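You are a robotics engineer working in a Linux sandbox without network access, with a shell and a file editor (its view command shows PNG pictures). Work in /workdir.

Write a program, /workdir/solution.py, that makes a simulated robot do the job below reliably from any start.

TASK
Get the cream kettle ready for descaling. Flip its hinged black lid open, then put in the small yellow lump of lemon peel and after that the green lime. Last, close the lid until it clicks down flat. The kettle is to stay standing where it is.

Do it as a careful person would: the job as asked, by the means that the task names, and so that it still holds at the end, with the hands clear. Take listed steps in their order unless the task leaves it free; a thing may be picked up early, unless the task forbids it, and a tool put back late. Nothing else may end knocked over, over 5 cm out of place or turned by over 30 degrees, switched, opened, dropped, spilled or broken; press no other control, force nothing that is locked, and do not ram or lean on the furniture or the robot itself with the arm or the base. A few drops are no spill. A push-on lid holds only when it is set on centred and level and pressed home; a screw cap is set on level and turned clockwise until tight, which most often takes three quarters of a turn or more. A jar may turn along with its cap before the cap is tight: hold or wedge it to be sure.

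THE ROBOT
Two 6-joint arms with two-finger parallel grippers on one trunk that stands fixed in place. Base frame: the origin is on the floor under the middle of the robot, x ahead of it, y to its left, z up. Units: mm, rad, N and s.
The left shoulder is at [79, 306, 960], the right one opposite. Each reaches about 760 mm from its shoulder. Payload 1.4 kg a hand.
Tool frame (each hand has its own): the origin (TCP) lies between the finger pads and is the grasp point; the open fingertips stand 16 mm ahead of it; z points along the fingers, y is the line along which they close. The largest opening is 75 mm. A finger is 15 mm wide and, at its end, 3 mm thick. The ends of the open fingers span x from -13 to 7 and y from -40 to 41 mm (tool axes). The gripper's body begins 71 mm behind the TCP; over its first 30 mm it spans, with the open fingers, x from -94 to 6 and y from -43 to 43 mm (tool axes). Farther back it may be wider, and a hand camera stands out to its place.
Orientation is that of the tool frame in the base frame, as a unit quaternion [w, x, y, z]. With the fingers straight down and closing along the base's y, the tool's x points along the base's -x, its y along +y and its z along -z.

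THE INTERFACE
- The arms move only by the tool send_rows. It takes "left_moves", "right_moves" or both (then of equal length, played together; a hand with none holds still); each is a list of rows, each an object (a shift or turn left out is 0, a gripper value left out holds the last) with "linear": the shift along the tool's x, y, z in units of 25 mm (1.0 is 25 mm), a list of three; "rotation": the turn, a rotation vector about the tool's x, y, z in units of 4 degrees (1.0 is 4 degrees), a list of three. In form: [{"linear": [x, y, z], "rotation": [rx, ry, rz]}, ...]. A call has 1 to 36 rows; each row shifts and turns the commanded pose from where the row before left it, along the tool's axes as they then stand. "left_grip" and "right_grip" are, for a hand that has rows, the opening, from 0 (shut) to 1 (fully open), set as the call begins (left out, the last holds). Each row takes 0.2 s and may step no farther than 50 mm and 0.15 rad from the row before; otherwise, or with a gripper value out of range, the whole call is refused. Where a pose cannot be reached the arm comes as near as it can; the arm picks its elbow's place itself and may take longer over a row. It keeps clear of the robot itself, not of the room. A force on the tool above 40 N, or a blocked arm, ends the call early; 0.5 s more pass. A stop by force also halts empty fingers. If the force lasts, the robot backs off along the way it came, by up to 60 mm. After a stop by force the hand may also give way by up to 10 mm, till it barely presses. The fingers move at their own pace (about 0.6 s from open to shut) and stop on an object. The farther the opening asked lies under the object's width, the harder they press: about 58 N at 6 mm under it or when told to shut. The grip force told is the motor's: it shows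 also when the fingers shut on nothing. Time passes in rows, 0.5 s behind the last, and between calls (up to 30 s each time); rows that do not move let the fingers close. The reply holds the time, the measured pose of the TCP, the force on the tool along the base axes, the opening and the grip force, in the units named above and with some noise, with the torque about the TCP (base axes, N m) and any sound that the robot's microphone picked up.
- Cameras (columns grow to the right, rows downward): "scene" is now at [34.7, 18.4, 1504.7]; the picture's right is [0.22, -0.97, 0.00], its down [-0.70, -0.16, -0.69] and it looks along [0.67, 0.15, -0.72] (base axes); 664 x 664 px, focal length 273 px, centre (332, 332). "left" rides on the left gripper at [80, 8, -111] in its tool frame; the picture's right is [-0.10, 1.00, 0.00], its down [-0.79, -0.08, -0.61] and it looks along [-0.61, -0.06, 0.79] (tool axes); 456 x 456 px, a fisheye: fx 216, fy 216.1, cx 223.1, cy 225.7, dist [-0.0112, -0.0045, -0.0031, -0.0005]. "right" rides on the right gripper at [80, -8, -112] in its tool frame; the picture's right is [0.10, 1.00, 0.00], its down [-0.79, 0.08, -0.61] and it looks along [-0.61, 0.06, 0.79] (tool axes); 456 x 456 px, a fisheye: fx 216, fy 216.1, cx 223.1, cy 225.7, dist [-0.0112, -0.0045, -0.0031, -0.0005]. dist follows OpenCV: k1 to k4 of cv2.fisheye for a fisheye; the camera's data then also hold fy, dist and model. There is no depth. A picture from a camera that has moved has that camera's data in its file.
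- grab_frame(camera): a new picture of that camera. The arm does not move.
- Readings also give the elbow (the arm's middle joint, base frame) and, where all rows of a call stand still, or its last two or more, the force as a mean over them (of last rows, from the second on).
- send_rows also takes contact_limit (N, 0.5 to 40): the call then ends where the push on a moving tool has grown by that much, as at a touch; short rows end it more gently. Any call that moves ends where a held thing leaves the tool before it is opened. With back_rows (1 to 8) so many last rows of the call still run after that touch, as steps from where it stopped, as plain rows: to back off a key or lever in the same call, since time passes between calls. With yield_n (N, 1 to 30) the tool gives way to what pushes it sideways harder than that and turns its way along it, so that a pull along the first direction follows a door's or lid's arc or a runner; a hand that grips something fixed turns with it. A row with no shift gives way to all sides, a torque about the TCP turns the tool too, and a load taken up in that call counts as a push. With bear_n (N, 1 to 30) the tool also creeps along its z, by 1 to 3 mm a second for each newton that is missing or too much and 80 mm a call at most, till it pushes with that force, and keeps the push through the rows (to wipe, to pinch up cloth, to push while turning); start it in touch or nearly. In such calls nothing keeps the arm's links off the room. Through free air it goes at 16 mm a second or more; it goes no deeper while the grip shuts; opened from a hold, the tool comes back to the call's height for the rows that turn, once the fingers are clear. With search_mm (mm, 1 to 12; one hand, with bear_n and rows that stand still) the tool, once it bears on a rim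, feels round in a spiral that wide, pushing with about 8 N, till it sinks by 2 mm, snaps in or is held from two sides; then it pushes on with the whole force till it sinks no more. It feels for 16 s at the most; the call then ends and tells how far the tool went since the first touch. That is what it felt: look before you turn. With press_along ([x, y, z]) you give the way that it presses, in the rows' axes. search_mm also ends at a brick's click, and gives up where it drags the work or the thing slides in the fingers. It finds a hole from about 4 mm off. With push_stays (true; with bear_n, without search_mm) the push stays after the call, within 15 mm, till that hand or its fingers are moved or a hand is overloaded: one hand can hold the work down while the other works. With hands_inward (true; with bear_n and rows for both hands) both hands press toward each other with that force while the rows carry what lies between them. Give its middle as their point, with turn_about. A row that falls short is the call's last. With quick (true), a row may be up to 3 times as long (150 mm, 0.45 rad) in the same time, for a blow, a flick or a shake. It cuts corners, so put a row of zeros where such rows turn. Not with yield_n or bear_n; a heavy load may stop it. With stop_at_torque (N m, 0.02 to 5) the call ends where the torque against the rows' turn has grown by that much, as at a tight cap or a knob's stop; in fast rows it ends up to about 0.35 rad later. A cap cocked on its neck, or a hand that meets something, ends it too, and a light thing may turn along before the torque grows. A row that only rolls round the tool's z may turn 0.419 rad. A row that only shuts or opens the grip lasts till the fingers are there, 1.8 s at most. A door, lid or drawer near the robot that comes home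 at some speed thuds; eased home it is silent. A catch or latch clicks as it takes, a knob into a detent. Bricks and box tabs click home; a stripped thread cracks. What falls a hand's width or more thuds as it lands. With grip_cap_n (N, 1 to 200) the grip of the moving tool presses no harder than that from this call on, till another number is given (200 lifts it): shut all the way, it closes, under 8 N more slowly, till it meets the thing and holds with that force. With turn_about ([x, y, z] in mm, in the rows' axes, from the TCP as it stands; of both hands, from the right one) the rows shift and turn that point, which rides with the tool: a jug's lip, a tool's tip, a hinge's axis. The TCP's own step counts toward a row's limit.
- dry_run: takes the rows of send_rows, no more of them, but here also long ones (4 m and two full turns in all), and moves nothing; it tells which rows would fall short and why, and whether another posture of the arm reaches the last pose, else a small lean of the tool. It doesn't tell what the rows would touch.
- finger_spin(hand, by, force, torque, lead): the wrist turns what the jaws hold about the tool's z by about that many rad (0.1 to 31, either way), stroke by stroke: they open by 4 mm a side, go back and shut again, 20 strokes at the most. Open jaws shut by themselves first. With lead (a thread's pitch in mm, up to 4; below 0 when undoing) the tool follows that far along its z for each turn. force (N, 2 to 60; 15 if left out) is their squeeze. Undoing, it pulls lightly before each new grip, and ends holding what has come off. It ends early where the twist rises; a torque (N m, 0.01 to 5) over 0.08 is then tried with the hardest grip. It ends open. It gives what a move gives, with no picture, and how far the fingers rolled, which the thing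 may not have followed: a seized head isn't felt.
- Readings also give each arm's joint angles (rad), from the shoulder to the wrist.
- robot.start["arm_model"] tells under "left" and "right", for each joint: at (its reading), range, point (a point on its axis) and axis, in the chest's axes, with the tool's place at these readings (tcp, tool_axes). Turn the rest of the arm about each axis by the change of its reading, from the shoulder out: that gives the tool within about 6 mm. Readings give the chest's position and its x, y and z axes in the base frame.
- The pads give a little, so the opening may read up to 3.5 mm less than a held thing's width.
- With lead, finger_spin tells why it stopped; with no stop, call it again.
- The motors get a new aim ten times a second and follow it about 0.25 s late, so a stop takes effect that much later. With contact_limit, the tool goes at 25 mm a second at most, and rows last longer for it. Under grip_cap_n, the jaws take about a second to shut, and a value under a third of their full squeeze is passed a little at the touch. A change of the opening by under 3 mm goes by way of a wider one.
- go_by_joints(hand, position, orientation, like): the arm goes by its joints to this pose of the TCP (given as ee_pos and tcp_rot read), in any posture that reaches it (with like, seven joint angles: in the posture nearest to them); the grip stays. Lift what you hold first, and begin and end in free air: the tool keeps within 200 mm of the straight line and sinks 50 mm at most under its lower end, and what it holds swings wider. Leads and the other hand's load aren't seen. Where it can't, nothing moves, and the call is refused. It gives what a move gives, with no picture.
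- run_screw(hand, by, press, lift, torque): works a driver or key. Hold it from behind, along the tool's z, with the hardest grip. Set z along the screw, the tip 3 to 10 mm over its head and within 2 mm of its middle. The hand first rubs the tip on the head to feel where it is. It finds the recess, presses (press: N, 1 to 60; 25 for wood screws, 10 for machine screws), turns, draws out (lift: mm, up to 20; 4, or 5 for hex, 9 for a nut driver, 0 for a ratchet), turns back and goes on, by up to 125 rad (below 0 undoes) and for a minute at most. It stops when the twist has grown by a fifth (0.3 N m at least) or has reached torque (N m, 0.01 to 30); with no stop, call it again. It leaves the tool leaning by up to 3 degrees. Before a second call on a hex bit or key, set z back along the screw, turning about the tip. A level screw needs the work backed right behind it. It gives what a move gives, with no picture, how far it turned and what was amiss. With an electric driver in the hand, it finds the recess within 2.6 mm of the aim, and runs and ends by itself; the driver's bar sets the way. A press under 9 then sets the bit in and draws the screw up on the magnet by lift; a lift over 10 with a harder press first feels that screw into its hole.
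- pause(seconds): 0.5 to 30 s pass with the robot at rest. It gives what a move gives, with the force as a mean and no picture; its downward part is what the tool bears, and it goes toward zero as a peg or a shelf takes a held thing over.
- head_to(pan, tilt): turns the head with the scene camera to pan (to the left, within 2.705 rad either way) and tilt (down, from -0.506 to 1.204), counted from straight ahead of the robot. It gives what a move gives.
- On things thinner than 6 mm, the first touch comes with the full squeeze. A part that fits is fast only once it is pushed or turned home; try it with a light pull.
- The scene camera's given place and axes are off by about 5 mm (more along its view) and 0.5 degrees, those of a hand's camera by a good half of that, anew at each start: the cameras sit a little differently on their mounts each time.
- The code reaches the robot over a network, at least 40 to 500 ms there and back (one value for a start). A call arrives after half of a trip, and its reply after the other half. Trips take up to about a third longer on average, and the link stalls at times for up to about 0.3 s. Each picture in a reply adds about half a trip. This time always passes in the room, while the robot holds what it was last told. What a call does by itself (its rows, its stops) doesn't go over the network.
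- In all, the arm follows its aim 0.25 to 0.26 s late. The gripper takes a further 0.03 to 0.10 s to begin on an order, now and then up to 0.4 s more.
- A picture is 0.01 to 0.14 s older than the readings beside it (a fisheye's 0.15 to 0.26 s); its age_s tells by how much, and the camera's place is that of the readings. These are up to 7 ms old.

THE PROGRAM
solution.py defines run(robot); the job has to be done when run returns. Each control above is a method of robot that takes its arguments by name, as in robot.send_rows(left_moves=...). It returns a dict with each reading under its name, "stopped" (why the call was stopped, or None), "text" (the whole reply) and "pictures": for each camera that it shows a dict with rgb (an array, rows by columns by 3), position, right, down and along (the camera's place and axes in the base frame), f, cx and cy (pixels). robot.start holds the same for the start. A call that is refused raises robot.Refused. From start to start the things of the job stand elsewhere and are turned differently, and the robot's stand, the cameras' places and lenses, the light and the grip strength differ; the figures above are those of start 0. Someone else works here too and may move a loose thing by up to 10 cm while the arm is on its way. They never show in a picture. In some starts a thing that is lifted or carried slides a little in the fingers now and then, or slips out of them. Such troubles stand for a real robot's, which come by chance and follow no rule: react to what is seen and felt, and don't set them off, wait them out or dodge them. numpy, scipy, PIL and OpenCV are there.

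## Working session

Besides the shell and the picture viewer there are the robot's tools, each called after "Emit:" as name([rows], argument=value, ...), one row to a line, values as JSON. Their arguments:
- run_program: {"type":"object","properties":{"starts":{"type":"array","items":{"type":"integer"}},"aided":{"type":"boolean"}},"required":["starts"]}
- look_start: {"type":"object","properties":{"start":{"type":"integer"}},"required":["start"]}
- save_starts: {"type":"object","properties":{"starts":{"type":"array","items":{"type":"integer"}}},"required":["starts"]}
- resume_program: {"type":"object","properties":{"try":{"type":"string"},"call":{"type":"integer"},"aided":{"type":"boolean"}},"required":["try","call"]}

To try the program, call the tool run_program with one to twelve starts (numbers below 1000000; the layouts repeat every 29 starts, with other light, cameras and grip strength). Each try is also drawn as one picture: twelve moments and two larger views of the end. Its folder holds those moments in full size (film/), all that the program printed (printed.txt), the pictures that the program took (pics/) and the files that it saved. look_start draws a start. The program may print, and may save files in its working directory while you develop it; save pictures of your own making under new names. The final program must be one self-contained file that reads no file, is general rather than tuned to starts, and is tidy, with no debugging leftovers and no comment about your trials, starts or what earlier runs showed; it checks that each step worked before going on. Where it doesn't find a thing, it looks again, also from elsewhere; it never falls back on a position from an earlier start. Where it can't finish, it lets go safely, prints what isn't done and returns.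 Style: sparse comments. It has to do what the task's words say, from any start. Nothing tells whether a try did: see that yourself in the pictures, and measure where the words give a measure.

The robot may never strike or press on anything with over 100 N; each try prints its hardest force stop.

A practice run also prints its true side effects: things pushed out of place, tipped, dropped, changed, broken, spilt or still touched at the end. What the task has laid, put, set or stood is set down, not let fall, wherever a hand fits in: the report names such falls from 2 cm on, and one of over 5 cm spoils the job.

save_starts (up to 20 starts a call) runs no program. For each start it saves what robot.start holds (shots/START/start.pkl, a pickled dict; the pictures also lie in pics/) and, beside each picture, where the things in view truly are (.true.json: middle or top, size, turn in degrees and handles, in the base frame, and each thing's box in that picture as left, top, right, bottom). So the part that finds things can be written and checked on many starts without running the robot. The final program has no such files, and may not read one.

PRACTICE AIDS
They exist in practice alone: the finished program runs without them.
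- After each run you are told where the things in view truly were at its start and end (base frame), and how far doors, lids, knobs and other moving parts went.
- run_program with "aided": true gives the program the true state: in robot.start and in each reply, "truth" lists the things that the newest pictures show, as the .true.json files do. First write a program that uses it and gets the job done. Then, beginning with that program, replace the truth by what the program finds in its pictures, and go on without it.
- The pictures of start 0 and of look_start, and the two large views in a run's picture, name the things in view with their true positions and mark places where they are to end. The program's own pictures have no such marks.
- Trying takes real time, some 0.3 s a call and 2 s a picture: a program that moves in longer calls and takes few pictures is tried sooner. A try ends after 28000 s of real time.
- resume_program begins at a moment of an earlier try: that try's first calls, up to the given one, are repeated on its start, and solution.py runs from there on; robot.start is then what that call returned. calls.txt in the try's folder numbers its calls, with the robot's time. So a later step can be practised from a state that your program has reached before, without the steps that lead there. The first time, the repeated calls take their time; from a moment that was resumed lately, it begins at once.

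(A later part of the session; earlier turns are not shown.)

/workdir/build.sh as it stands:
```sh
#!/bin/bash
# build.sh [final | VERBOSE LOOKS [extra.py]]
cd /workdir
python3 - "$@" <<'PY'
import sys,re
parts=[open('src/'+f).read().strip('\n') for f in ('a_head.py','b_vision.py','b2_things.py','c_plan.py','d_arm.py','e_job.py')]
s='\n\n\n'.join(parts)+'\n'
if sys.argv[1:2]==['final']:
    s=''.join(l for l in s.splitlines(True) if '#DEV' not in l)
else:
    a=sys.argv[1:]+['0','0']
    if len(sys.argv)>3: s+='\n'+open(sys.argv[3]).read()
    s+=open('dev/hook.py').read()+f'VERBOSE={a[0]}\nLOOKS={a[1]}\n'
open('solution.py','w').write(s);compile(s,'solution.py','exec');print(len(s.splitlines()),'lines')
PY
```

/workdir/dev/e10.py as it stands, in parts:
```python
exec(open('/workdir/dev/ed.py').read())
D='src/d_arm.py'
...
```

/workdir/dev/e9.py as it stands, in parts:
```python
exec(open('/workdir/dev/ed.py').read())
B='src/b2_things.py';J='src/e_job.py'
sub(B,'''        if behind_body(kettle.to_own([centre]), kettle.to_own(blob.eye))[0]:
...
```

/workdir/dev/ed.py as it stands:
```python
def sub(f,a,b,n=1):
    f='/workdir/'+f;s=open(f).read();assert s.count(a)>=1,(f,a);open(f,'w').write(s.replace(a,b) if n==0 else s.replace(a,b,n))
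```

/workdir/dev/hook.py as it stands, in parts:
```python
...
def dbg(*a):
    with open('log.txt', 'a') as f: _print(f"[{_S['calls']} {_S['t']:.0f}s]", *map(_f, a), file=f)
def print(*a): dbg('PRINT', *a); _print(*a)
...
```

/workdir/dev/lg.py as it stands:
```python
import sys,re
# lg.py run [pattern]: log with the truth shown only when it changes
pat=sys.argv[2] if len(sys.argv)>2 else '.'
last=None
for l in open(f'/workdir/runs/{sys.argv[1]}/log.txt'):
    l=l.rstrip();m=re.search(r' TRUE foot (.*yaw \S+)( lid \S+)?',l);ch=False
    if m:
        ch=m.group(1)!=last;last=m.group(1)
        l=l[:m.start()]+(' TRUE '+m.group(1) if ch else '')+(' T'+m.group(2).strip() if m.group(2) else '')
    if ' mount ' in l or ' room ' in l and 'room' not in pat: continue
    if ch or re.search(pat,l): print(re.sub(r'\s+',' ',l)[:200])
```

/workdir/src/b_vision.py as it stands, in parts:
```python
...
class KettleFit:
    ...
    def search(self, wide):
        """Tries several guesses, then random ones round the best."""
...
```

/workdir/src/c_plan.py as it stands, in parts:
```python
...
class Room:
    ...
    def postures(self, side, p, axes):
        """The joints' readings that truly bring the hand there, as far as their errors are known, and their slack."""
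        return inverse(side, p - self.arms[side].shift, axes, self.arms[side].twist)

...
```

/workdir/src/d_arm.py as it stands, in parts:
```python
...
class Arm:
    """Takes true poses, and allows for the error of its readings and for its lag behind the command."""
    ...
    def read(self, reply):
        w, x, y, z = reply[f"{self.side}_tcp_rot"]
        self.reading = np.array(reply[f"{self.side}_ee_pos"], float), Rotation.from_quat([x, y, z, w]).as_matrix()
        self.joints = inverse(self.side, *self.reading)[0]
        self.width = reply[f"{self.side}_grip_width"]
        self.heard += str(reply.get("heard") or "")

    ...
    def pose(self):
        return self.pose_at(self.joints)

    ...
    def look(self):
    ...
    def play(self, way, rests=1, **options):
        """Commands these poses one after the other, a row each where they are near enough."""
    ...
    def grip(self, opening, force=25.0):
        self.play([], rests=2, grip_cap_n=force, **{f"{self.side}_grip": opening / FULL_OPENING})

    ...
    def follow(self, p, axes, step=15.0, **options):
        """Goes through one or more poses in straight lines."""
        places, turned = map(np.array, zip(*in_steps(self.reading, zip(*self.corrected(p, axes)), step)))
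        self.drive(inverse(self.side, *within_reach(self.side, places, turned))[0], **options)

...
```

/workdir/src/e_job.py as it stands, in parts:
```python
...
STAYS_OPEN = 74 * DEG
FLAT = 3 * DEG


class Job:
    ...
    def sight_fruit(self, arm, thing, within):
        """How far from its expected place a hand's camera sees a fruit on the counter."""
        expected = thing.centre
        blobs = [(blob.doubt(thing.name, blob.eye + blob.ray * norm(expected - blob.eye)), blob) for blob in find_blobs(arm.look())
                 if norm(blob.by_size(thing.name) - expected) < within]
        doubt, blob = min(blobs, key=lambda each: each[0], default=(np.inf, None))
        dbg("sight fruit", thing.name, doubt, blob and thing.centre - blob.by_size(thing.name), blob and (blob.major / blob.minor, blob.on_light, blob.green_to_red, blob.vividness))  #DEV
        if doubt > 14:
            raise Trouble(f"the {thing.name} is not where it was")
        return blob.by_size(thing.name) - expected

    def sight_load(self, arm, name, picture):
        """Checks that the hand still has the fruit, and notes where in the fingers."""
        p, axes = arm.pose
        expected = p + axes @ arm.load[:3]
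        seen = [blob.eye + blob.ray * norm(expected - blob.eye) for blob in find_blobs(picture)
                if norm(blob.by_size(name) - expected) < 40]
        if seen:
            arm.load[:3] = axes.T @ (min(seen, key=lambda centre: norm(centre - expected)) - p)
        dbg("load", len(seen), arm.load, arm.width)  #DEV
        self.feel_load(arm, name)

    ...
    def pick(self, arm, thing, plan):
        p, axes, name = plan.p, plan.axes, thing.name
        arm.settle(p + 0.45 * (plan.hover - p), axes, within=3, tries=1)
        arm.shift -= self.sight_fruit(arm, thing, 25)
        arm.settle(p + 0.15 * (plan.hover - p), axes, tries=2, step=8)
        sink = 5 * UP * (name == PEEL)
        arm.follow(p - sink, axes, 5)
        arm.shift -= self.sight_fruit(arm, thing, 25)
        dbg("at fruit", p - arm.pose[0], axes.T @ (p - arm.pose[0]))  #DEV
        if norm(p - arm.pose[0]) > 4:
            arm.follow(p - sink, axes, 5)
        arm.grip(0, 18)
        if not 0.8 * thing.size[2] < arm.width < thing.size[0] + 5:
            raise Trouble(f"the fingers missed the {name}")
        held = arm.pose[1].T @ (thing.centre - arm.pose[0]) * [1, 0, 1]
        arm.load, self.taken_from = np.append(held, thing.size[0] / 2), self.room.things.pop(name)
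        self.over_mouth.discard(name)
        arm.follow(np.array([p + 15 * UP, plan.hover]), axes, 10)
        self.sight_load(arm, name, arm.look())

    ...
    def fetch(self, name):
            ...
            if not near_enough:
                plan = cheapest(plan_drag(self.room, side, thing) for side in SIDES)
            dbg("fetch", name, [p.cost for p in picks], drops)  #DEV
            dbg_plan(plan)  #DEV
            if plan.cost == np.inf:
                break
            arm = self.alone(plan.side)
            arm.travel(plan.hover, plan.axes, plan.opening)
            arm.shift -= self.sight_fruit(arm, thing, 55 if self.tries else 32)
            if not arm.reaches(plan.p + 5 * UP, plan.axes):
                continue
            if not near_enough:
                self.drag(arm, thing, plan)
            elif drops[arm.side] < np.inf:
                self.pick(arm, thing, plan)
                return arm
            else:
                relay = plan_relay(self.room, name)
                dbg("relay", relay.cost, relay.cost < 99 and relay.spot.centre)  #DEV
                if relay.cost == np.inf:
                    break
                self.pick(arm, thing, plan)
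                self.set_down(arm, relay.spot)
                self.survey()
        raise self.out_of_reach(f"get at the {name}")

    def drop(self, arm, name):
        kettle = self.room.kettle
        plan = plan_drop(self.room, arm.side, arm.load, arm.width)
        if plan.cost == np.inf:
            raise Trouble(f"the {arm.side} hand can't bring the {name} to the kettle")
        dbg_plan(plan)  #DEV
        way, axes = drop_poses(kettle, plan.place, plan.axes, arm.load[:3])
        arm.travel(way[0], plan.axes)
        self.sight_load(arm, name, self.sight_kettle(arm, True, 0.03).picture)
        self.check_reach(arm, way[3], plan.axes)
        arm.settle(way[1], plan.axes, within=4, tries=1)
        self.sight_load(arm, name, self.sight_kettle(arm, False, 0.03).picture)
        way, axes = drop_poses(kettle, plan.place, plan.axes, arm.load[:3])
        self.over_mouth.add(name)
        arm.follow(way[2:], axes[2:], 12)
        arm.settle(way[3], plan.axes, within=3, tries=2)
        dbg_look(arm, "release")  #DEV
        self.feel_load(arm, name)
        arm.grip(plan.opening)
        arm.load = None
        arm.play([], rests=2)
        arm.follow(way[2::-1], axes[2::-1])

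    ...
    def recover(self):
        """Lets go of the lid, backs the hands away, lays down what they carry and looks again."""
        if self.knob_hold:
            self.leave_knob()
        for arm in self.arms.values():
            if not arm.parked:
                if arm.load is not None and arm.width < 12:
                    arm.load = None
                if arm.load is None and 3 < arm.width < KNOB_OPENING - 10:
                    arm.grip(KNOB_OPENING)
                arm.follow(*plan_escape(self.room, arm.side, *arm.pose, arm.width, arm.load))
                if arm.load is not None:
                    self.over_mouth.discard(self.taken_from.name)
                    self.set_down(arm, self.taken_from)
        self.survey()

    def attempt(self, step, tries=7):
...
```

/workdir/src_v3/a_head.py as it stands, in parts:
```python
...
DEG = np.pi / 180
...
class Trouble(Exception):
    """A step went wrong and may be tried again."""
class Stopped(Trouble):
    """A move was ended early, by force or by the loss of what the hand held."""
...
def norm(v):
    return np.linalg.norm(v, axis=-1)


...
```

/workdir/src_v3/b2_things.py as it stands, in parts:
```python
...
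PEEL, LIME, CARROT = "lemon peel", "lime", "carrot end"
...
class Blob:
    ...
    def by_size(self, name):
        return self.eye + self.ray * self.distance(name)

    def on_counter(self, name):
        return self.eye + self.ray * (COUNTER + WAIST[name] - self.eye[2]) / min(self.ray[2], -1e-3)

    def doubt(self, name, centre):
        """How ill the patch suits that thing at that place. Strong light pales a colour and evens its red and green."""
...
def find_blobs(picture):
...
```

```bash
cd /workdir; for s in 120 123 125 126 129 131 138 139 140 142 144; do echo == $s; python3 dev/lg.py 030_start$s 'swing|PRINT Tr|at fruit|reach|lid by|plan .*place|dragged|relay' | cut -c1-130; done
```

```text
== 120
[6 10s] survey q 0.93 shift [-2.8 0.9 3. ] turn [0. 0.1 0.5] lid 0.1 TRUE [498.1 2.3 914. ] yaw 5 Tlid -0.0
[16 38s] swing 42.00 [2.5 0.9 0.3]
[28 64s] lid by right q 0.89 shift [-0.2 -4.8 -1. ] turn [ 0.3 -0.4 1.1] lid 80.9 Tlid 81.9
[40 86s] at fruit [-1.7 -3.8 1.1] [-2.6 -3.2 1. ]
[44 92s] plan {cost=0.91 side=left place=[ -4. 0. 234.] axes=hpr[-28, 8, 0] opening=41.00}
[62 124s] at fruit [ 1.5 0.1 -0.2] [-0.9 -0.6 1.1]
[65 130s] plan {cost=1.26 side=right place=[ -4. 0. 234.] axes=hpr[41, 8, 0] opening=55.70}
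[89 173s] lid by left q 0.79 shift [-1.2 10.5 -2. ] turn [-1.1 0.9 0.2] lid -0.6 Tlid -0.0
== 123
[6 11s] survey q 0.89 shift [-0.6 -0. 1.7] turn [0.1 0. 0.2] lid 0.3 TRUE [580.3 -44.5 914. ] yaw -136 Tlid -0.0
[14 36s] swing 80.00 [-2.6 -2.4 -1.9]
[29 70s] at fruit [-0.9 1.3 1.1] [-0.2 1.3 -1.4]
[32 76s] plan {cost=1.02 side=left place=[ -4. 0. 234.] axes=hpr[-68, 0, 0] opening=40.90}
[52 120s] at fruit [0.6 0.5 0.1] [-0.6 0.3 0.5]
[55 127s] plan {cost=4.75 side=right place=[ -4. 0. 333.] axes=hpr[-16, -10, 0] opening=61.90}
[77 188s] swing 0.00 [2.1 1.9 2.8]
[80 192s] lid by left q 0.79 shift [-0.9 -0.4 -4.1] turn [ 0.1 -0.8 -0.7] lid -0.4 Tlid -0.0
== 125
[4 8s] survey q 0.90 shift [2.6 0.2 0.4] turn [0. 0.2 1.9] lid 0.2 TRUE [447.1 95.4 914. ] yaw 117 Tlid -0.0
[12 32s] swing 80.00 [ 0.3 1.4 -1. ]
[27 62s] at fruit [-0.5 0.5 0.7] [ 0.1 0.6 -0.8]
[30 67s] plan {cost=3.26 side=left place=[ -4. 0. 333.] axes=hpr[4, 16, 0] opening=40.70}
[50 119s] at fruit [-0.2 -0.4 0.4] [ 0.1 -0. -0.6]
[53 125s] plan {cost=1.30 side=right place=[ -4. 0. 234.] axes=hpr[82, 8, 0] opening=56.50}
[74 173s] swing 0.00 [-0.3 0.4 1.7]
[75 174s] swing -2.00 [ 0.1 -0.4 -1.4]
[78 178s] lid by left q 0.76 shift [ 3.2 0.3 -1.7] turn [-0.4 0.3 0.4] lid -0.8 TRUE [446.1 95.4 914. ] yaw 117 Tlid -0.0
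== 126
[6 10s] survey q 0.75 shift [ 1.4 -1.6 -1.1] turn [-0.1 0. -1.2] lid -0.6 TRUE [582.2 -42. 914. ] yaw 167 Tlid -0.0
[16 34s] swing 80.00 [-1.4 0.5 -0.3]
[29 63s] at fruit [-1.6 -0.2 0.2] [ 1. -0.8 -1. ]
[32 69s] plan {cost=3.85 side=left place=[ -4. 0. 333.] axes=hpr[-33, -10, 0] opening=41.00}
[53 114s] at fruit [ 3. 2.7 -6.8] [2.6 3.9 6.3]
[57 121s] plan {cost=3.68 side=right place=[ -4. 0. 333.] axes=hpr[63, -10, 15] opening=58.40}
[78 171s] swing 0.00 [0.7 0.6 0.1]
[81 174s] lid by right q 0.75 shift [-0.5 -4.1 -2.3] turn [ 0.8 -0.4 0.6] lid -0.5 TRUE [582.1 -42.5 914. ] yaw 166 Tlid -0.0
== 129
[6 11s] survey q 0.91 shift [-0.1 0.4 1.1] turn [-0. 0.1 -0.1] lid -0.5 TRUE [548.5 49.4 914. ] yaw -170 Tlid -0.0
[14 36s] swing 80.00 [ 1.3 -0.6 -0.4]
[15 36s] sight left q 0.75 shift [3.1 3. 1.5] turn [ 0.1 0.3 -0.8] lid 81.5 TRUE [546.6 48.8 914. ] yaw -171 Tlid 82.0
[30 75s] at fruit [ 2.1 -4.2 0.3] [-2.8 -3.2 2. ]
[34 83s] plan {cost=3.30 side=left place=[ -4. 0. 333.] axes=hpr[-51, 0, 0] opening=41.10}
[55 138s] at fruit [-0.8 2.7 -6.3] [5.5 2.7 3.2]
[59 146s] plan {cost=3.80 side=left place=[ -4. 0. 333.] axes=hpr[-63, 0, 0] opening=58.60}
[79 204s] swing 0.00 [ 3.1 -1.3 0.6]
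[82 207s] lid by left q 0.81 shift [-2.5 3.9 -1.8] turn [-0.9 -0.4 -0.4] lid -0.5 Tlid -0.0
== 131
[6 10s] survey q 0.81 shift [ 2.5 -2.7 -0.4] turn [-0.1 -0.1 -0.3] lid -0.7 TRUE [621.6 -76. 914. ] yaw -149 Tlid -0.0
[17 36s] swing 80.00 [ 0.8 -1.1 0.8]
[18 36s] sight left q 0.73 shift [-0.5 3.8 0.7] turn [ 0.1 0.2 -1.1] lid 80.0 TRUE [619.1 -78. 914. ] yaw -151 Tlid 80.1
[30 64s] at fruit [-0.3 -0. 0.8] [-0.3 -0. -0.8]
[33 69s] plan {cost=1.52 side=left place=[-14. -14. 234.] axes=hpr[-64, -10, 0] opening=41.20}
[54 109s] at fruit [ 2. -1.8 0.9] [-0.6 -2.5 1. ]
[57 114s] plan {cost=5.63 side=right place=[ -4. 0. 333.] axes=hpr[-20, -10, 0] opening=66.50}
[78 169s] swing 0.00 [ 1.1 2.2 -0.6]
[81 172s] lid by left q 0.85 shift [1.6 0.9 1.3] turn [-0.1 -0. -1.8] lid 0.1 Tlid -0.0
== 138
[6 10s] survey q 0.94 shift [1.9 0.9 0.9] turn [ 0. 0. -0.9] lid 0.8 TRUE [596. -79.9 914. ] yaw -2 Tlid -0.0
[14 28s] swing 24.00 [1.3 0.5 2.7]
[26 54s] lid by left q 0.82 shift [-2.7 0.6 0.1] turn [-0.2 -0.8 -0.7] lid 83.1 Tlid 82.0
[38 77s] at fruit [-0.7 1. -0.4] [ 0.9 0.8 -0.3]
[41 82s] plan {cost=0.92 side=left place=[ -4. 0. 234.] axes=hpr[-17, 0, 0] opening=40.90}
[62 118s] at fruit [-2.5 0.2 -3.5] [ 4.4 -0.2 0. ]
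[66 125s] plan {cost=1.26 side=right place=[ -4. 0. 234.] axes=hpr[22, 8, 0] opening=55.20}
[89 168s] lid by right q 0.84 shift [-1.3 -8.2 -1.2] turn [ 0.2 -0.4 0.5] lid -0.9 Tlid -0.0
== 139
[6 11s] survey q 0.88 shift [ 0.6 -2.3 0.2] turn [0. 0.1 0.3] lid 0.9 TRUE [571.9 78. 914. ] yaw -88 Tlid -0.0
[14 36s] swing 80.00 [-1.3 -1.8 1.9]
[15 36s] sight right q 0.72 shift [-1.5 3.4 -1.3] turn [-0.1 0.3 -1.4] lid 78.8 TRUE [572.5 76. 914. ] yaw -89 Tlid 78.8
[27 61s] at fruit [-1. 0.3 0.7] [-0.1 -0.7 -1.1]
[30 67s] plan {cost=0.92 side=left place=[ -4. 0. 234.] axes=hpr[-53, 8, 0] opening=40.90}
[50 105s] at fruit [-1.4 -2.2 -0.9] [ 2.4 -0.5 -1.2]
[53 110s] plan {cost=2.56 side=right place=[-14. -14. 222.] axes=hpr[-5, -10, 0] opening=63.20}
[76 171s] swing 0.00 [-0.2 1.8 0.6]
[79 175s] lid by left q 0.87 shift [-1.3 -2.6 -1.7] turn [-0.2 -0.3 -0.4] lid -0.3 TRUE [573. 76. 914.] yaw -90 Tlid -0.0
== 140
[6 11s] survey q 0.89 shift [ 2.7 1.9 -1. ] turn [ 0.3 0.1 -0.2] lid -0.2 TRUE [468. -13.6 914. ] yaw 3 Tlid -0.0
[14 39s] swing 42.00 [ 0.4 -0.9 -1.9]
[26 67s] lid by right q 0.89 shift [-0.1 1.3 -0.3] turn [ 0.2 -0.2 0.2] lid 80.1 Tlid 81.9
[39 92s] at fruit [0.9 0.6 2. ] [-2.2 0.6 -0.6]
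[42 98s] plan {cost=0.92 side=left place=[ -4. 0. 234.] axes=hpr[-31, 8, 0] opening=40.90}
[63 141s] at fruit [-1. -1.3 0.1] [ 0.6 -1.3 -0.8]
[66 148s] plan {cost=1.19 side=right place=[ -4. 0. 222.] axes=hpr[23, 8, 0] opening=55.30}
[86 194s] lid by left q 0.81 shift [-1.4 6.5 -0.9] turn [-0.5 0.1 -0.2] lid -0.3 Tlid -0.0
== 142
[6 10s] survey q 0.91 shift [ 2.8 -0.1 -1.7] turn [-0. 0.1 -0.3] lid -0.8 TRUE [444.5 84. 914. ] yaw -89 Tlid -0.0
[14 33s] swing 80.00 [ 1.2 -4. 0.8]
[16 34s] swing 81.00 [ 0.3 -0.6 0.2]
[31 61s] at fruit [1.8 0.8 0.7] [-1.7 0.9 0.7]
[34 66s] plan {cost=0.91 side=left place=[ -4. 0. 234.] axes=hpr[-54, 8, 0] opening=40.80}
[53 104s] at fruit [ 0.2 0.4 -1.4] [0.8 0.4 1.2]
[56 110s] plan {cost=3.85 side=right place=[ -4. 0. 333.] axes=hpr[21, 0, 0] opening=58.60}
[75 157s] swing 0.00 [-0.1 0.6 1.3]
[78 160s] lid by right q 0.84 shift [ 2.7 -2.9 0.2] turn [ 0.8 0.1 -0.1] lid -0.3 Tlid -0.0
== 144
[6 11s] survey q 0.92 shift [ 1.8 -0.8 -0. ] turn [ 0. -0. 0.5] lid -1.3 TRUE [563.8 -50.9 914. ] yaw 86 Tlid -0.0
[13 35s] swing 80.00 [-1.6 -1.9 1.8]
[14 35s] sight left q 0.73 shift [-5.3 -7.2 -0.3] turn [-0.9 0.8 3.1] lid 80.5 TRUE [565.5 -47. 914. ] yaw 89 Tlid 80.7
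[27 60s] at fruit [-0.2 3.3 0.6] [ 0.2 3.3 -0.9]
[30 66s] plan {cost=1.52 side=left place=[-14. 14. 222.] axes=hpr[1, 0, 0] opening=40.90}
[52 111s] at fruit [-1. -1.6 -1.2] [ 2.1 -0.5 -0.4]
[55 117s] plan {cost=1.26 side=right place=[ -4. 0. 234.] axes=hpr[56, 8, 0] opening=55.80}
[74 164s] swing 0.00 [ 0.7 -2.1 -1.6]
[77 167s] lid by left q 0.84 shift [0.2 1.3 1.7] turn [-0.2 -0.2 0.2] lid -0.0 TRUE [565.5 -46. 914. ] yaw 89 Tlid -0.0
```

View /workdir/runs/030_start138/film.png

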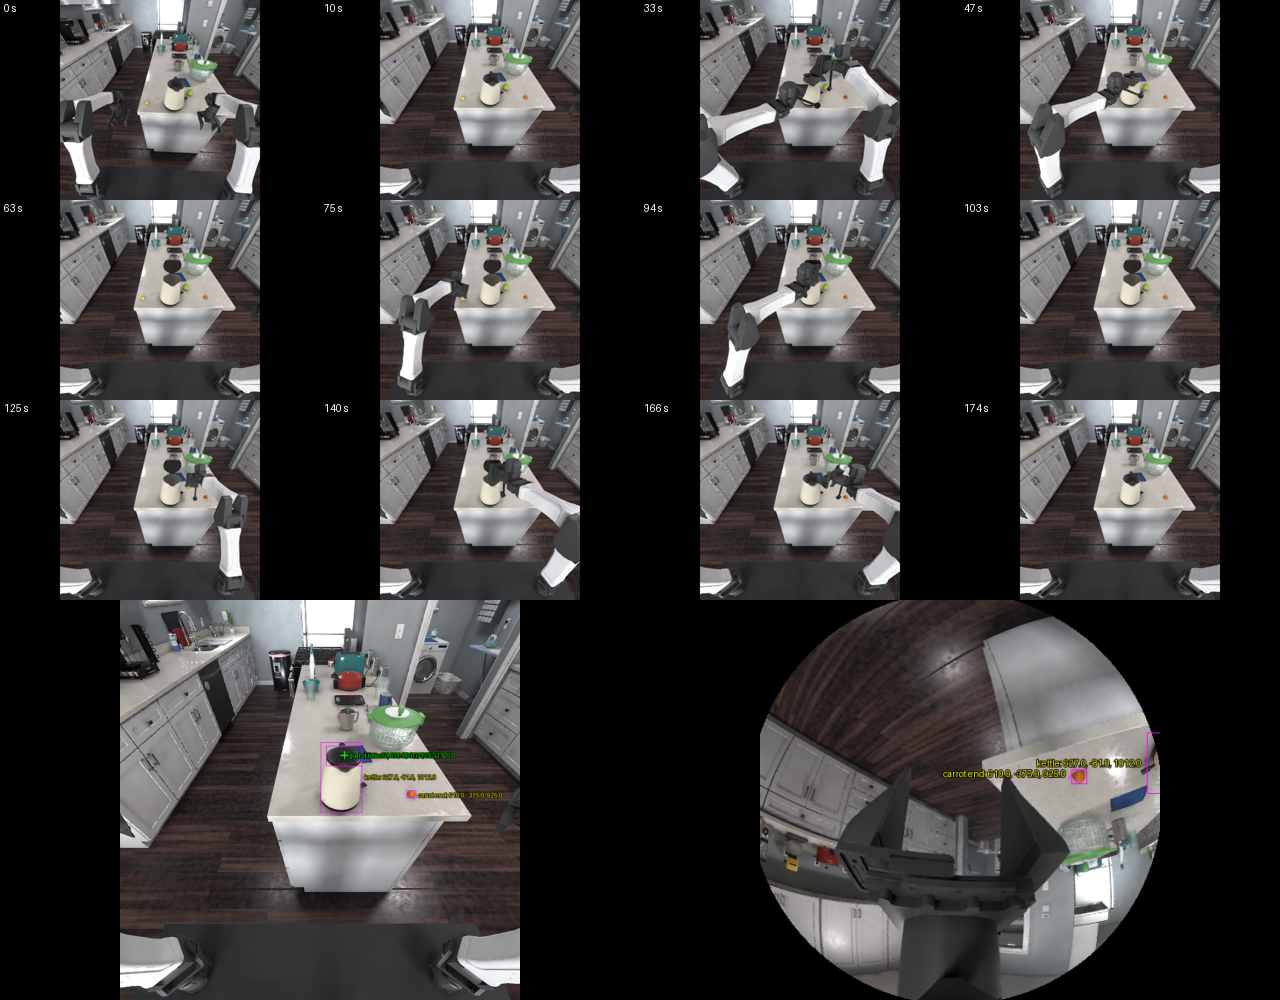

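```bash
cd /workdir; cat > dev/t_fs.py <<'E'
import re,glob,numpy as np
np.set_printoptions(precision=1,suppress=True)
def vec(s): return np.array(s.strip('[] ').split(),float)
A=[];B=[];F=[]
for f in sorted(glob.glob('/workdir/runs/029*/log.txt')+glob.glob('/workdir/runs/030*/log.txt')):
    acc=None;n=0
    for l in open(f):
        m=re.search(r'sight fruit (lemon peel|lime) \S+ (\[[^\]]*\])',l)
        if m:
            v=vec(m.group(2));acc=v if acc is None else acc+v
            if n==0:F.append(v)
            n+=1
        m=re.search(r'learnt .* moved (\[[^\]]*\])',l)
        if m and acc is not None:
            mv=vec(m.group(1));A.append(mv);B.append(mv+acc*[1,1,0]);print(f[14:26],'fruit',acc,'moved',mv,'without xy',B[-1]);acc=None;n=0
for X in A,B,F: X=np.array(X);print(np.sqrt((X**2).mean(0)),np.linalg.norm(X,axis=1).max())
E
python3 dev/t_fs.py
```

```text
029_start101 fruit [ 8.1 13.7 -4.2] moved [ 5.5 -0.8 -4.6] without xy [13.6 12.9 -4.6]
029_start101 fruit [ 7.3 -2.1  4.4] moved [-6.1  1.2  0.9] without xy [ 1.2 -0.9  0.9]
029_start107 fruit [ 4.4  5.7 -4.5] moved [ 1.2  1.1 -8.8] without xy [ 5.6  6.8 -8.8]
029_start107 fruit [  5.5 -15.4   7.7] moved [-6.5  7.6 -0.5] without xy [-1.  -7.8 -0.5]
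029_start116 fruit [ 4.5  1.1 -2.4] moved [-3.3 -1.9  3.9] without xy [ 1.2 -0.8  3.9]
029_start116 fruit [2.2 0.9 0.5] moved [-1.6  1.6  1.6] without xy [0.6 2.5 1.6]
029_start117 fruit [6.9 3.1 0.8] moved [-3.9  0.3 -1.7] without xy [ 3.   3.4 -1.7]
029_start117 fruit [0.1 6.  0.7] moved [-2.7 -1.9  1. ] without xy [-2.6  4.1  1. ]
029_start118 fruit [2.6 3.5 5.3] moved [ 1.  -3.2 -5. ] without xy [ 3.6  0.3 -5. ]
029_start118 fruit [  1.3 -16.1 -10.2] moved [ 7.   9.9 -9.5] without xy [ 8.3 -6.2 -9.5]
029_start119 fruit [-2.6  3.2  3.9] moved [ 1.9  1.6 -6. ] without xy [-0.7  4.8 -6. ]
029_start119 fruit [ 2.1 -2.2  2.1] moved [-1.7  2.7 -0.9] without xy [ 0.4  0.5 -0.9]
030_start120 fruit [ 6.9  3.  -0.3] moved [-8.5 -2.9 -1.6] without xy [-1.6  0.1 -1.6]
030_start120 fruit [ 8.3 -5.1  0.7] moved [-2.4  4.7 -0.2] without xy [ 5.9 -0.4 -0.2]
030_start123 fruit [8.1 7.7 2.8] moved [-8.1 -2.2  0.6] without xy [0.  5.5 0.6]
030_start123 fruit [18.8  6.2  0.7] moved [-13.8   5.7  -1.5] without xy [ 5.  11.9 -1.5]
030_start125 fruit [2.6 7.  1.7] moved [-3.9 -9.   0.4] without xy [-1.3 -2.   0.4]
030_start125 fruit [0.2 9.9 1.9] moved [ 5.2  3.2 -8.3] without xy [ 5.4 13.1 -8.3]
030_start126 fruit [-18.2  -3.5   4.9] moved [-3.6 -0.8  3.2] without xy [-21.8  -4.3   3.2]
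030_start126 fruit [-8.6  1.5  0.3] moved [7.2 1.1 3.7] without xy [-1.4  2.6  3.7]
030_start129 fruit [9.6 3.1 0.9] moved [-10.1  -1.1   0.7] without xy [-0.5  2.   0.7]
030_start129 fruit [ 1.4  0.1 -2.9] moved [-1.6  1.5  2.4] without xy [-0.2  1.6  2.4]
030_start131 fruit [-0.7  0.3  1.2] moved [-0.6  3.1 -1.3] without xy [-1.3  3.4 -1.3]
030_start131 fruit [-11.7  -1.9   7.9] moved [-2.   6.   1.3] without xy [-13.7   4.1   1.3]
030_start138 fruit [-0.3  4.1  1.5] moved [-0.1 -2.6 -4.5] without xy [-0.4  1.5 -4.5]
030_start138 fruit [ 2.5 -2.  -1.4] moved [-3.4  1.9  0.8] without xy [-0.9 -0.1  0.8]
030_start139 fruit [0.4 3.3 2.5] moved [-3.7  1.   4.2] without xy [-3.3  4.3  4.2]
030_start139 fruit [ -2.7 -11.    1.5] moved [-1.1  9.  -5.3] without xy [-3.8 -2.  -5.3]
030_start140 fruit [ 9.   4.7 -2.6] moved [-10.8  -2.2   2. ] without xy [-1.8  2.5  2. ]
030_start140 fruit [ 0.2 -5.1  2.7] moved [ 0.3  4.4 -2.7] without xy [ 0.5 -0.7 -2.7]
030_start142 fruit [-5.4 -4.   1. ] moved [3.3 0.7 2.2] without xy [-2.1 -3.3  2.2]
030_start142 fruit [-1.2 -5.7  4.6] moved [ 0.   5.9 -4.7] without xy [-1.2  0.2 -4.7]
030_start144 fruit [-3.   6.9  2.5] moved [ 4.7 -1.9 -3.4] without xy [ 1.7  5.  -3.4]
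030_start144 fruit [-5.6 -5.3  0.2] moved [ 8.2 -0.3  0.4] without xy [ 2.6 -5.6  0.4]
[5.4 4.  3.8] 15.403246411065428
[5.8 5.1 3.8] 22.449276157595822
[7.3 7.5 4.9] 22.86175846255051
```

```bash
cd /workdir; cat > /tmp/e3.py <<'E'
exec(open('/workdir/dev/ed.py').read())
sub('src/e_job.py','''        expected = thing.centre
        blobs = [(blob.doubt(thing.name, blob.eye + blob.ray * norm(expected - blob.eye)), blob) for blob in find_blobs(arm.look())
                 if norm(blob.by_size(thing.name) - expected) < within]
''','''        blobs = [(blob.doubt(thing.name, blob.abreast(thing.centre)), blob) for blob in find_blobs(arm.look())
                 if norm(blob.by_size(thing.name) - thing.centre) < within]
''')
sub('src/e_job.py','''        return blob.by_size(thing.name) - expected
''','''        return blob.by_size(thing.name) - thing.centre
''')
sub('src/e_job.py','''        seen = [blob.eye + blob.ray * norm(expected - blob.eye) for blob in find_blobs(picture)
                if norm(blob.by_size(name) - expected) < 40]
''','''        seen = [blob.abreast(expected) for blob in find_blobs(picture) if norm(blob.by_size(name) - expected) < 40]
''')
sub('src/b2_things.py','''    def on_counter(self, name):''','''    def abreast(self, point):
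        return self.eye + self.ray * norm(point - self.eye)

    def on_counter(self, name):''')
sub('src/e_job.py','''            arm.shift -= self.sight_fruit(arm, thing, 55 if self.tries else 32)
''','''            shift = arm.shift.copy()
            arm.shift -= self.sight_fruit(arm, thing, 28 + 10 * min(self.tries, 3))
''')
sub('src/e_job.py','''                self.pick(arm, thing, plan)
                return arm
''','''                self.pick(arm, thing, plan)
                # What was corrected sideways may as well have been the fruit's place as the arm's.
                arm.shift[:2] = (arm.shift + shift)[:2] / 2
                return arm
''')
sub('src/e_job.py','''        arm.travel(way[0], plan.axes)
''','''        arm.travel(way[0], plan.axes)
        self.over_mouth.add(name)
''')
sub('src/e_job.py','''        self.over_mouth.add(name)
        arm.follow(way[2:]''','''        arm.follow(way[2:]''')
sub('src/e_job.py','''                if arm.load is not None and arm.width < 12:
                    arm.load = None
''','''                if arm.load is not None:
                    arm.grip(0, FRUIT_SQUEEZE)
                    if arm.width < 12:
                        arm.load = None
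''')
sub('src/e_job.py','''        arm.grip(0, 18)
''','''        arm.grip(0, FRUIT_SQUEEZE)
''')
sub('src/e_job.py','''FLAT = 3 * DEG
''','''FLAT = 3 * DEG
FRUIT_SQUEEZE = 18.0
''')
E
python3 /tmp/e3.py
cat > dev/x_dist.py <<'E'
# practice harness: wrong belief about where a fruit lies, and a fruit let go on the way
_fetch, _travel, _close = Job.fetch, Arm.travel, Job.close_lid
_D = dict(moved={}, slips=0)
def _case(job): return int(abs(job.robot.start['left_ee_pos'][0]) * 10) % 4
def fetch(self, name):
    if name not in _D['moved'] and name in self.room.things:
        d = np.array([[-14, 16, 0], [-50, 60, 0], [-20, -8, 0], [-38, 10, 0]][(_case(self) + (name == LIME)) % 4], float) * [1, 1 if name == PEEL else -1, 1]
        _D['moved'][name] = d; self.room.things[name].centre = self.room.things[name].centre + d; dbg('HARNESS belief off by', name, d)
    _D['job'] = self
    return _fetch(self, name)
def travel(self, p, axes, opening=None):
    if self.load is not None and p[2] > 1100 and (self.load[3] > 20) == bool(_D['slips']) and _D['slips'] < 2:
        _D['slips'] += 1
        drive = self.drive
        def part(postures, **o):
            drive(postures[:max(2, int(len(postures) * [0.2, 0.45, 0.7, 0.9][(_case(_D['job']) + _D['slips']) % 4]))], **o)
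            dbg('HARNESS lets go at', self.pose[0])
            self.grip(self.width + 14); self.play([], rests=1, **{self.side + '_grip': 0.0})
            self.command, self.in_step = self.reading, False
            raise Stopped('harness')
        self.drive = part
        try: return _travel(self, p, axes, opening)
        finally: del self.drive
    return _travel(self, p, axes, opening)
def close_lid(self):
    _close(self)
    if not _D.get('pressed'):
        _D['pressed'] = True
        raise Trouble('harness: press once more')
Job.fetch, Arm.travel, Job.close_lid = fetch, travel, close_lid
E
./build.sh 0 0 dev/x_dist.py
```

```text
1802 lines
```

Emit:
run_program(starts=[116,117,120,139], aided=true)

```text
start 116: the program ran to its end; ended at 287 s after 140 calls; force stops 0; side effects: none; picture: runs/031_start116/film.png
truly, at the start (base frame, mm): kettle lid middle [539.0, 141.0, 1113.0], turned to -0.0 degrees (shut 0.0, open 82.0); lemon peel middle [687.0, 300.0, 925.0], turned -94.0 degrees; kettle middle [540.0, 169.0, 1012.0], turned 90.0 degrees; lime middle [455.0, -43.0, 937.0], turned 169.0 degrees; carrot end middle [460.0, -142.0, 925.0], turned 0.0 degrees; kettle switch middle [637.0, 193.0, 936.0], turned to -0.0 degrees (shut 0.0, open 14.0); top snack drawer middle [585.0, 115.0, 746.0], slid to 0.0 (shut 0.0, open 475.0)
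truly, at the end (base frame, mm): kettle lid middle [539.0, 141.0, 1113.0], turned to -0.0 degrees (shut 0.0, open 82.0); kettle middle [540.0, 169.0, 1012.0], turned 90.0 degrees; carrot end middle [460.0, -142.0, 925.0], turned 0.0 degrees
truly, parts that move: kettle lid turns from 0 (shut) to 82 (open) degrees: -0 at the start, -0 to 82 on the way, -0 at the end; kettle switch turns from 0 (shut) to 14 (open) degrees: -0 at the start, -0 to -0 on the way, 0 at the end; top snack drawer slides from 0 (shut) to 475 (open) mm: 0 at the start, 0 to 0 on the way, 0 at the end; top utensil drawer slides from 0 (shut) to 475 (open) mm: 0 at the start, 0 to 0 on the way, 0 at the end
Trouble: harness
Trouble: the lime is not where it was
Trouble: harness
Trouble: harness: press once more
Done: the lemon peel and the lime are in the kettle, and its lid is shut.
cpu 24 calls 140 time 286.8

start 117: the program ran to its end; ended at 309 s after 146 calls; force stops 0; side effects: none; picture: runs/031_start117/film.png
truly, at the start (base frame, mm): kettle lid middle [552.0, -83.0, 1113.0], turned to -0.0 degrees (shut 0.0, open 82.0); lemon peel middle [583.0, 133.0, 925.0], turned 171.0 degrees; kettle middle [557.0, -55.0, 1012.0], turned 81.0 degrees; lime middle [660.0, -266.0, 937.0], turned -73.0 degrees; carrot end middle [409.0, -320.0, 925.0], turned 0.0 degrees; top snack drawer middle [585.0, 115.0, 746.0], slid to 0.0 (shut 0.0, open 475.0)
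truly, at the end (base frame, mm): kettle lid middle [555.0, -79.0, 1113.0], turned to -0.0 degrees (shut 0.0, open 82.0); kettle middle [559.0, -51.0, 1012.0], turned 84.0 degrees; carrot end middle [409.0, -320.0, 925.0], turned 0.0 degrees
truly, parts that move: kettle lid turns from 0 (shut) to 82 (open) degrees: -0 at the start, -0 to 81.9 on the way, -0 at the end; top snack drawer slides from 0 (shut) to 475 (open) mm: 0 at the start, 0 to 0 on the way, 0 at the end; salad spinner crank turns from 0 (shut) to 360 (open) degrees: 0 at the start, 0 to 0 on the way, 0 at the end; salad spinner lid turns from 0 (shut) to 100 (open) degrees: -0 at the start, -0 to -0 on the way, -0 at the end; spinner basket turns from 0 (shut) to 360 (open) degrees: 0 at the start, 0 to 0 on the way, 0 at the end; kettle switch turns from 0 (shut) to 14 (open) degrees: 0 at the start, 0 to 0 on the way, 0 at the end; middle snack drawer slides from 0 (shut) to 475 (open) mm: 0 at the start, 0 to 0 on the way, 0 at the end
Trouble: the lemon peel is not where it was
Trouble: harness
Trouble: the lime is not where it was
Trouble: harness
Trouble: harness: press once more
Done: the lemon peel and the lime are in the kettle, and its lid is shut.
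cpu 25 calls 146 time 308.7

start 120: the program ran to its end; ended at 270 s after 145 calls; force stops 0; side effects: none; picture: runs/031_start120/film.png
truly, at the start (base frame, mm): kettle lid middle [501.0, 3.0, 1113.0], turned to -0.0 degrees (shut 0.0, open 82.0); lemon peel middle [530.0, 138.0, 925.0], turned 88.0 degrees; kettle middle [529.0, 5.0, 1012.0], turned 5.0 degrees; lime middle [609.0, -224.0, 937.0], turned -155.0 degrees; carrot end middle [460.0, -231.0, 925.0], turned 0.0 degrees; top snack drawer middle [585.0, 65.0, 746.0], slid to 0.0 (shut 0.0, open 475.0); kettle switch middle [561.0, -90.0, 936.0], turned to -0.0 degrees (shut 0.0, open 14.0)
truly, at the end (base frame, mm): kettle lid middle [501.0, 3.0, 1113.0], turned to -0.0 degrees (shut 0.0, open 82.0); kettle middle [529.0, 5.0, 1012.0], turned 5.0 degrees; carrot end middle [460.0, -231.0, 925.0], turned 0.0 degrees
truly, parts that move: kettle lid turns from 0 (shut) to 82 (open) degrees: -0 at the start, -0 to 82 on the way, -0 at the end; top snack drawer slides from 0 (shut) to 475 (open) mm: 0 at the start, 0 to 0 on the way, 0 at the end; kettle switch turns from 0 (shut) to 14 (open) degrees: -0 at the start, -0 to -0 on the way, 0 at the end; salad spinner crank turns from 0 (shut) to 360 (open) degrees: 0 at the start, 0 to 0 on the way, 0 at the end; salad spinner lid turns from 0 (shut) to 100 (open) degrees: -0 at the start, -0 to -0 on the way, -0 at the end; spinner basket turns from 0 (shut) to 360 (open) degrees: 0 at the start, 0 to 0 on the way, 0 at the end
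Trouble: the lemon peel is not where it was
Trouble: harness
Trouble: harness
Trouble: harness: press once more
Done: the lemon peel and the lime are in the kettle, and its lid is shut.
cpu 29 calls 145 time 270.1

start 139: the program ran to its end; ended at 298 s after 142 calls; force stops 0; side effects: none; picture: runs/031_start139/film.png
truly, at the start (base frame, mm): kettle lid middle [573.0, 75.0, 1113.0], turned to -0.0 degrees (shut 0.0, open 82.0); lemon peel middle [610.0, 190.0, 925.0], turned -178.0 degrees; kettle middle [573.0, 47.0, 1012.0], turned -88.0 degrees; lime middle [754.0, -273.0, 937.0], turned -36.0 degrees; carrot end middle [558.0, -270.0, 925.0], turned 0.0 degrees; kettle switch middle [477.0, 20.0, 936.0], turned to -0.0 degrees (shut 0.0, open 14.0); top snack drawer middle [735.0, 165.0, 746.0], slid to 0.0 (shut 0.0, open 475.0)
truly, at the end (base frame, mm): kettle lid middle [573.0, 73.0, 1113.0], turned to -0.0 degrees (shut 0.0, open 82.0); kettle middle [573.0, 45.0, 1012.0], turned -90.0 degrees; carrot end middle [558.0, -270.0, 925.0], turned 0.0 degrees
truly, parts that move: kettle lid turns from 0 (shut) to 82 (open) degrees: -0 at the start, -0 to 82 on the way, -0 at the end; kettle switch turns from 0 (shut) to 14 (open) degrees: -0 at the start, -0 to -0 on the way, 0 at the end; top snack drawer slides from 0 (shut) to 475 (open) mm: 0 at the start, 0 to 0 on the way, 0 at the end; spinner basket turns from 0 (shut) to 360 (open) degrees: 0 at the start, 0 to 0 on the way, 0 at the end; salad spinner crank turns from 0 (shut) to 360 (open) degrees: 0 at the start, 0 to 0 on the way, 0 at the end; salad spinner lid turns from 0 (shut) to 100 (open) degrees: -0 at the start, -0 to -0 on the way, -0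 at the end
Trouble: harness
Trouble: the lime is not where it was
Trouble: harness
Trouble: harness: press once more
Done: the lemon peel and the lime are in the kettle, and its lid is shut.
cpu 25 calls 142 time 297.7
```

```bash
cd /workdir; for s in 116 117 120 139; do echo == $s; python3 dev/lg.py 031_start$s 'HARNESS|PRINT|lid by' | cut -c1-150; grep -A3 "lets go" runs/031_start$s/log.txt | cut -c1-10 >/dev/null; grep " room " runs/031_start$s/log.txt | sed 's/.*yaw//' | cut -c1-210 | awk 'NR>=2 && NR<=7'; done
```

```text
== 116
[6 11s] survey q 0.93 shift [ 3.7 1.4 -0.9] turn [-0. -0. -0.5] lid 0.5 TRUE [540. 138. 914.] yaw 90 Tlid -0.0
[20 43s] HARNESS belief off by lemon peel [-20. -8. 0.]
[34 72s] HARNESS lets go at [ 424.8 124. 1227. ]
[36 76s] PRINT Trouble: harness
[64 131s] HARNESS belief off by lime [-38. -10. 0.]
[66 139s] PRINT Trouble: the lime is not where it was
[83 172s] HARNESS lets go at [ 433. -24.9 1026.5]
[85 177s] PRINT Trouble: harness
[128 262s] lid by left q 0.75 shift [-0.3 2.6 -0.8] turn [-1. -0.3 0.5] lid -0.2 Tlid -0.0
[130 268s] PRINT Trouble: harness: press once more
[138 281s] lid by left q 0.73 shift [ 0.3 0. -0.4] turn [ 0.4 -0.2 -0. ] lid -0.6 Tlid -0.0
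[140 287s] PRINT Done: the lemon peel and the lime are in the kettle, and its lid is shut.
[140 287s] PRINT cpu 24 calls 140 time 286.80
 89.9 {lemon peel=([695.1 302.6 921.5] (687.00 300.00 925.00)) lime=([457.8 -41.1 937. ] (455.00 -43.00 937.00)) carrot end=([ 463.4 -140.3  921.5] (460.00 -142.00 925.00))}
 89.9 {lime=([457.8 -41.2 937. ] (455.00 -43.00 937.00)) lemon peel=([445.5 122.8 921.5] (441.00 121.00 925.00)) carrot end=([ 463.5 -140.3  921.5] (460.00 -142.00 925.00))}
 89.9 {lime=([457.8 -41.1 937. ] (455.00 -43.00 937.00)) carrot end=([ 463.4 -140.3  921.5] (460.00 -142.00 925.00))}
 89.9 {lime=([457.8 -41.2 937. ] (455.00 -43.00 937.00)) carrot end=([ 463.4 -140.3  921.5] (460.00 -142.00 925.00))}
 89.9 {lime=([433.7 -20.5 937. ] (431.00 -22.00 937.00)) carrot end=([ 463.4 -140.3  921.5] (460.00 -142.00 925.00))}
 89.9 {carrot end=([ 463.4 -140.3  921.5] (460.00 -142.00 925.00))}
== 117
[6 11s] survey q 0.89 shift [ 1.3 -0.7 1.4] turn [0.1 0.1 3.6] lid -1.8 TRUE [552.2 -85.6 914. ] yaw 81 Tlid -0.0
[17 38s] sight left q 0.74 shift [-3.8 0.4 0.2] turn [0.3 0.3 1.8] lid 76.2 TRUE [553.8 -82.8 914. ] yaw 84 Tlid 76.1
[19 40s] sight left q 0.76 shift [-0.1 -0.1 -0.4] turn [-0.2 -0.1 0. ] lid 80.0 TRUE [554.8 -81.8 914. ] yaw 84 Tlid 80.0
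[23 50s] HARNESS belief off by lemon peel [-50. 60. 0.]
[25 56s] PRINT Trouble: the lemon peel is not where it was
[40 88s] HARNESS lets go at [ 391.8 5.1 1202. ]
[42 92s] PRINT Trouble: harness
[71 151s] HARNESS belief off by lime [-20. 8. 0.]
[73 158s] PRINT Trouble: the lime is not where it was
[89 191s] HARNESS lets go at [ 500.5 -176.7 1167.5]
[91 197s] PRINT Trouble: harness
[134 281s] lid by left q 0.82 shift [ 0.7 2.5 -0.2] turn [-0.9 -0. 0.1] lid -0.5 TRUE [555.8 -81.8 914. ] yaw 84 Tlid -0.0
[136 288s] PRINT Trouble: harness: press once more
[144 302s] lid by right q 0.65 shift [-2.3 2. 3.2] turn [-0. 1.1 -1.7] lid 1.0 Tlid -0.0
[146 309s] PRINT Done: the lemon peel and the lime are in the kettle, and its lid is shut.
[146 309s] PRINT cpu 25 calls 146 time 308.70
 84.3 {lime=([ 663.  -262.1  937. ] (660.00 -266.00 937.00)) lemon peel=([584.6 139.6 921.5] (583.00 133.00 925.00)) carrot end=([ 410.5 -315.9  921.5] (409.00 -320.00 925.00))}
 84.5 {lime=([ 662.9 -262.1  937. ] (660.00 -266.00 937.00)) lemon peel=([584.6 139.6 921.5] (583.00 133.00 925.00)) carrot end=([ 410.5 -315.9  921.5] (409.00 -320.00 925.00))}
 84.5 {lime=([ 662.9 -262.   937. ] (660.00 -266.00 937.00)) lemon peel=([541.4  47.8 921.5] (532.00 39.00 925.00)) carrot end=([ 410.5 -315.9  921.5] (409.00 -320.00 925.00))}
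 84.5 {lime=([ 663.  -262.1  937. ] (660.00 -266.00 937.00)) carrot end=([ 410.4 -315.7  921.5] (409.00 -320.00 925.00))}
 84.4 {lime=([ 663.  -262.2  937. ] (660.00 -266.00 937.00)) carrot end=([ 410.4 -315.9  921.5] (409.00 -320.00 925.00))}
 85.1 {lime=([ 579.8 -222.1  937. ] (578.00 -227.00 935.00)) carrot end=([ 410.5 -315.8  921.5] (409.00 -320.00 925.00))}
== 120
[6 10s] survey q 0.94 shift [-2.8 1.1 3. ] turn [0. 0.1 0.4] lid 0.2 TRUE [498.1 2.3 914. ] yaw 5 Tlid -0.0
[27 60s] lid by right q 0.92 shift [ 0.4 -4.3 0.4] turn [ 0.2 -0.1 1.1] lid 81.0 Tlid 82.0
[30 68s] HARNESS belief off by lemon peel [-38. 10. 0.]
[32 74s] PRINT Trouble: the lemon peel is not where it was
[48 102s] HARNESS lets go at [ 511.6 172.3 1030.2]
[50 105s] PRINT Trouble: harness
[79 151s] HARNESS belief off by lime [-14. -16. 0.]
[92 174s] HARNESS lets go at [ 553.8 -190.4 1114.4]
[94 179s] PRINT Trouble: harness
[133 246s] lid by left q 0.78 shift [-0.5 9.9 -1. ] turn [-0.6 0.7 -0.3] lid -0.3 Tlid -0.0
[135 251s] PRINT Trouble: harness: press once more
[143 264s] lid by right q 0.62 shift [0.4 0.7 1.1] turn [ 0.2 0.3 -1. ] lid -1.0 Tlid -0.0
[145 270s] PRINT Done: the lemon peel and the lime are in the kettle, and its lid is shut.
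[145 270s] PRINT cpu 29 calls 145 time 270.10
 4.7 {lime=([ 613.4 -222.2  937. ] (609.00 -224.00 937.00)) lemon peel=([530.2 144.8 921.5] (530.00 138.00 925.00)) carrot end=([ 462.2 -230.   921.5] (460.00 -231.00 925.00))}
 4.7 {lime=([ 613.3 -222.3  937. ] (609.00 -224.00 937.00)) lemon peel=([530.2 144.9 921.5] (530.00 138.00 925.00)) carrot end=([ 462.2 -230.   921.5] (460.00 -231.00 925.00))}
 4.7 {lime=([ 613.3 -222.3  937. ] (609.00 -224.00 937.00)) lemon peel=([515.8 166.2 921.5] (516.00 159.00 925.00)) carrot end=([ 462.1 -230.   921.5] (460.00 -231.00 925.00))}
 4.7 {lime=([ 613.3 -222.3  937. ] (609.00 -224.00 937.00)) carrot end=([ 462.2 -230.   921.5] (460.00 -231.00 925.00))}
 4.7 {lime=([ 676.2 -184.8  937. ] (666.00 -186.00 938.00)) carrot end=([ 462.2 -230.   921.5] (460.00 -231.00 925.00))}
 4.7 {carrot end=([ 462.1 -230.   921.5] (460.00 -231.00 925.00))}
== 139
[6 11s] survey q 0.88 shift [ 3.1 -0.3 -2. ] turn [0. 0. 0.4] lid 0.3 TRUE [571.9 78. 914. ] yaw -88 Tlid -0.0
[17 37s] sight right q 0.69 shift [-1.1 2.7 0.6] turn [-0.4 0.8 -1.1] lid 81.0 TRUE [573. 76. 914.] yaw -90 Tlid 80.9
[21 48s] HARNESS belief off by lemon peel [-20. -8. 0.]
[34 72s] HARNESS lets go at [ 504.7 177.7 1184.1]
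[36 77s] PRINT Trouble: harness
[65 129s] HARNESS belief off by lime [-38. -10. 0.]
[67 136s] PRINT Trouble: the lime is not where it was
[82 167s] HARNESS lets go at [ 658.1 -189.9 1098.2]
[84 172s] PRINT Trouble: harness
[130 271s] lid by left q 0.89 shift [-2.2 -4. -2.2] turn [-0. -0.4 -0.2] lid -0.2 Tlid -0.0
[132 278s] PRINT Trouble: harness: press once more
[140 292s] lid by left q 0.75 shift [-2.4 -1.6 1.4] turn [0.3 0.2 0.8] lid -1.2 Tlid -0.0
[142 298s] PRINT Done: the lemon peel and the lime are in the kettle, and its lid is shut.
[142 298s] PRINT cpu 25 calls 142 time 297.70
 270.0 {lime=([ 753.5 -271.5  937. ] (754.00 -273.00 937.00)) lemon peel=([610.1 194.6 921.5] (610.00 190.00 925.00)) carrot end=([ 555.8 -267.   921.5] (558.00 -270.00 925.00))}
 270.0 {lime=([ 753.6 -271.6  937. ] (754.00 -273.00 937.00)) lemon peel=([611.8 252.2 921.5] (603.00 244.00 925.00)) carrot end=([ 555.8 -267.1  921.5] (558.00 -270.00 925.00))}
 270.0 {lime=([ 753.7 -271.6  937. ] (754.00 -273.00 937.00)) carrot end=([ 555.8 -267.   921.5] (558.00 -270.00 925.00))}
 270.0 {lime=([ 753.5 -271.5  937. ] (754.00 -273.00 937.00)) carrot end=([ 555.7 -267.   921.5] (558.00 -270.00 925.00))}
 270.0 {lime=([ 749.1 -129.9  937. ] (746.00 -133.00 936.00)) carrot end=([ 555.8 -267.   921.5] (558.00 -270.00 925.00))}
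 270.0 {carrot end=([ 555.8 -267.   921.5] (558.00 -270.00 925.00))}
```

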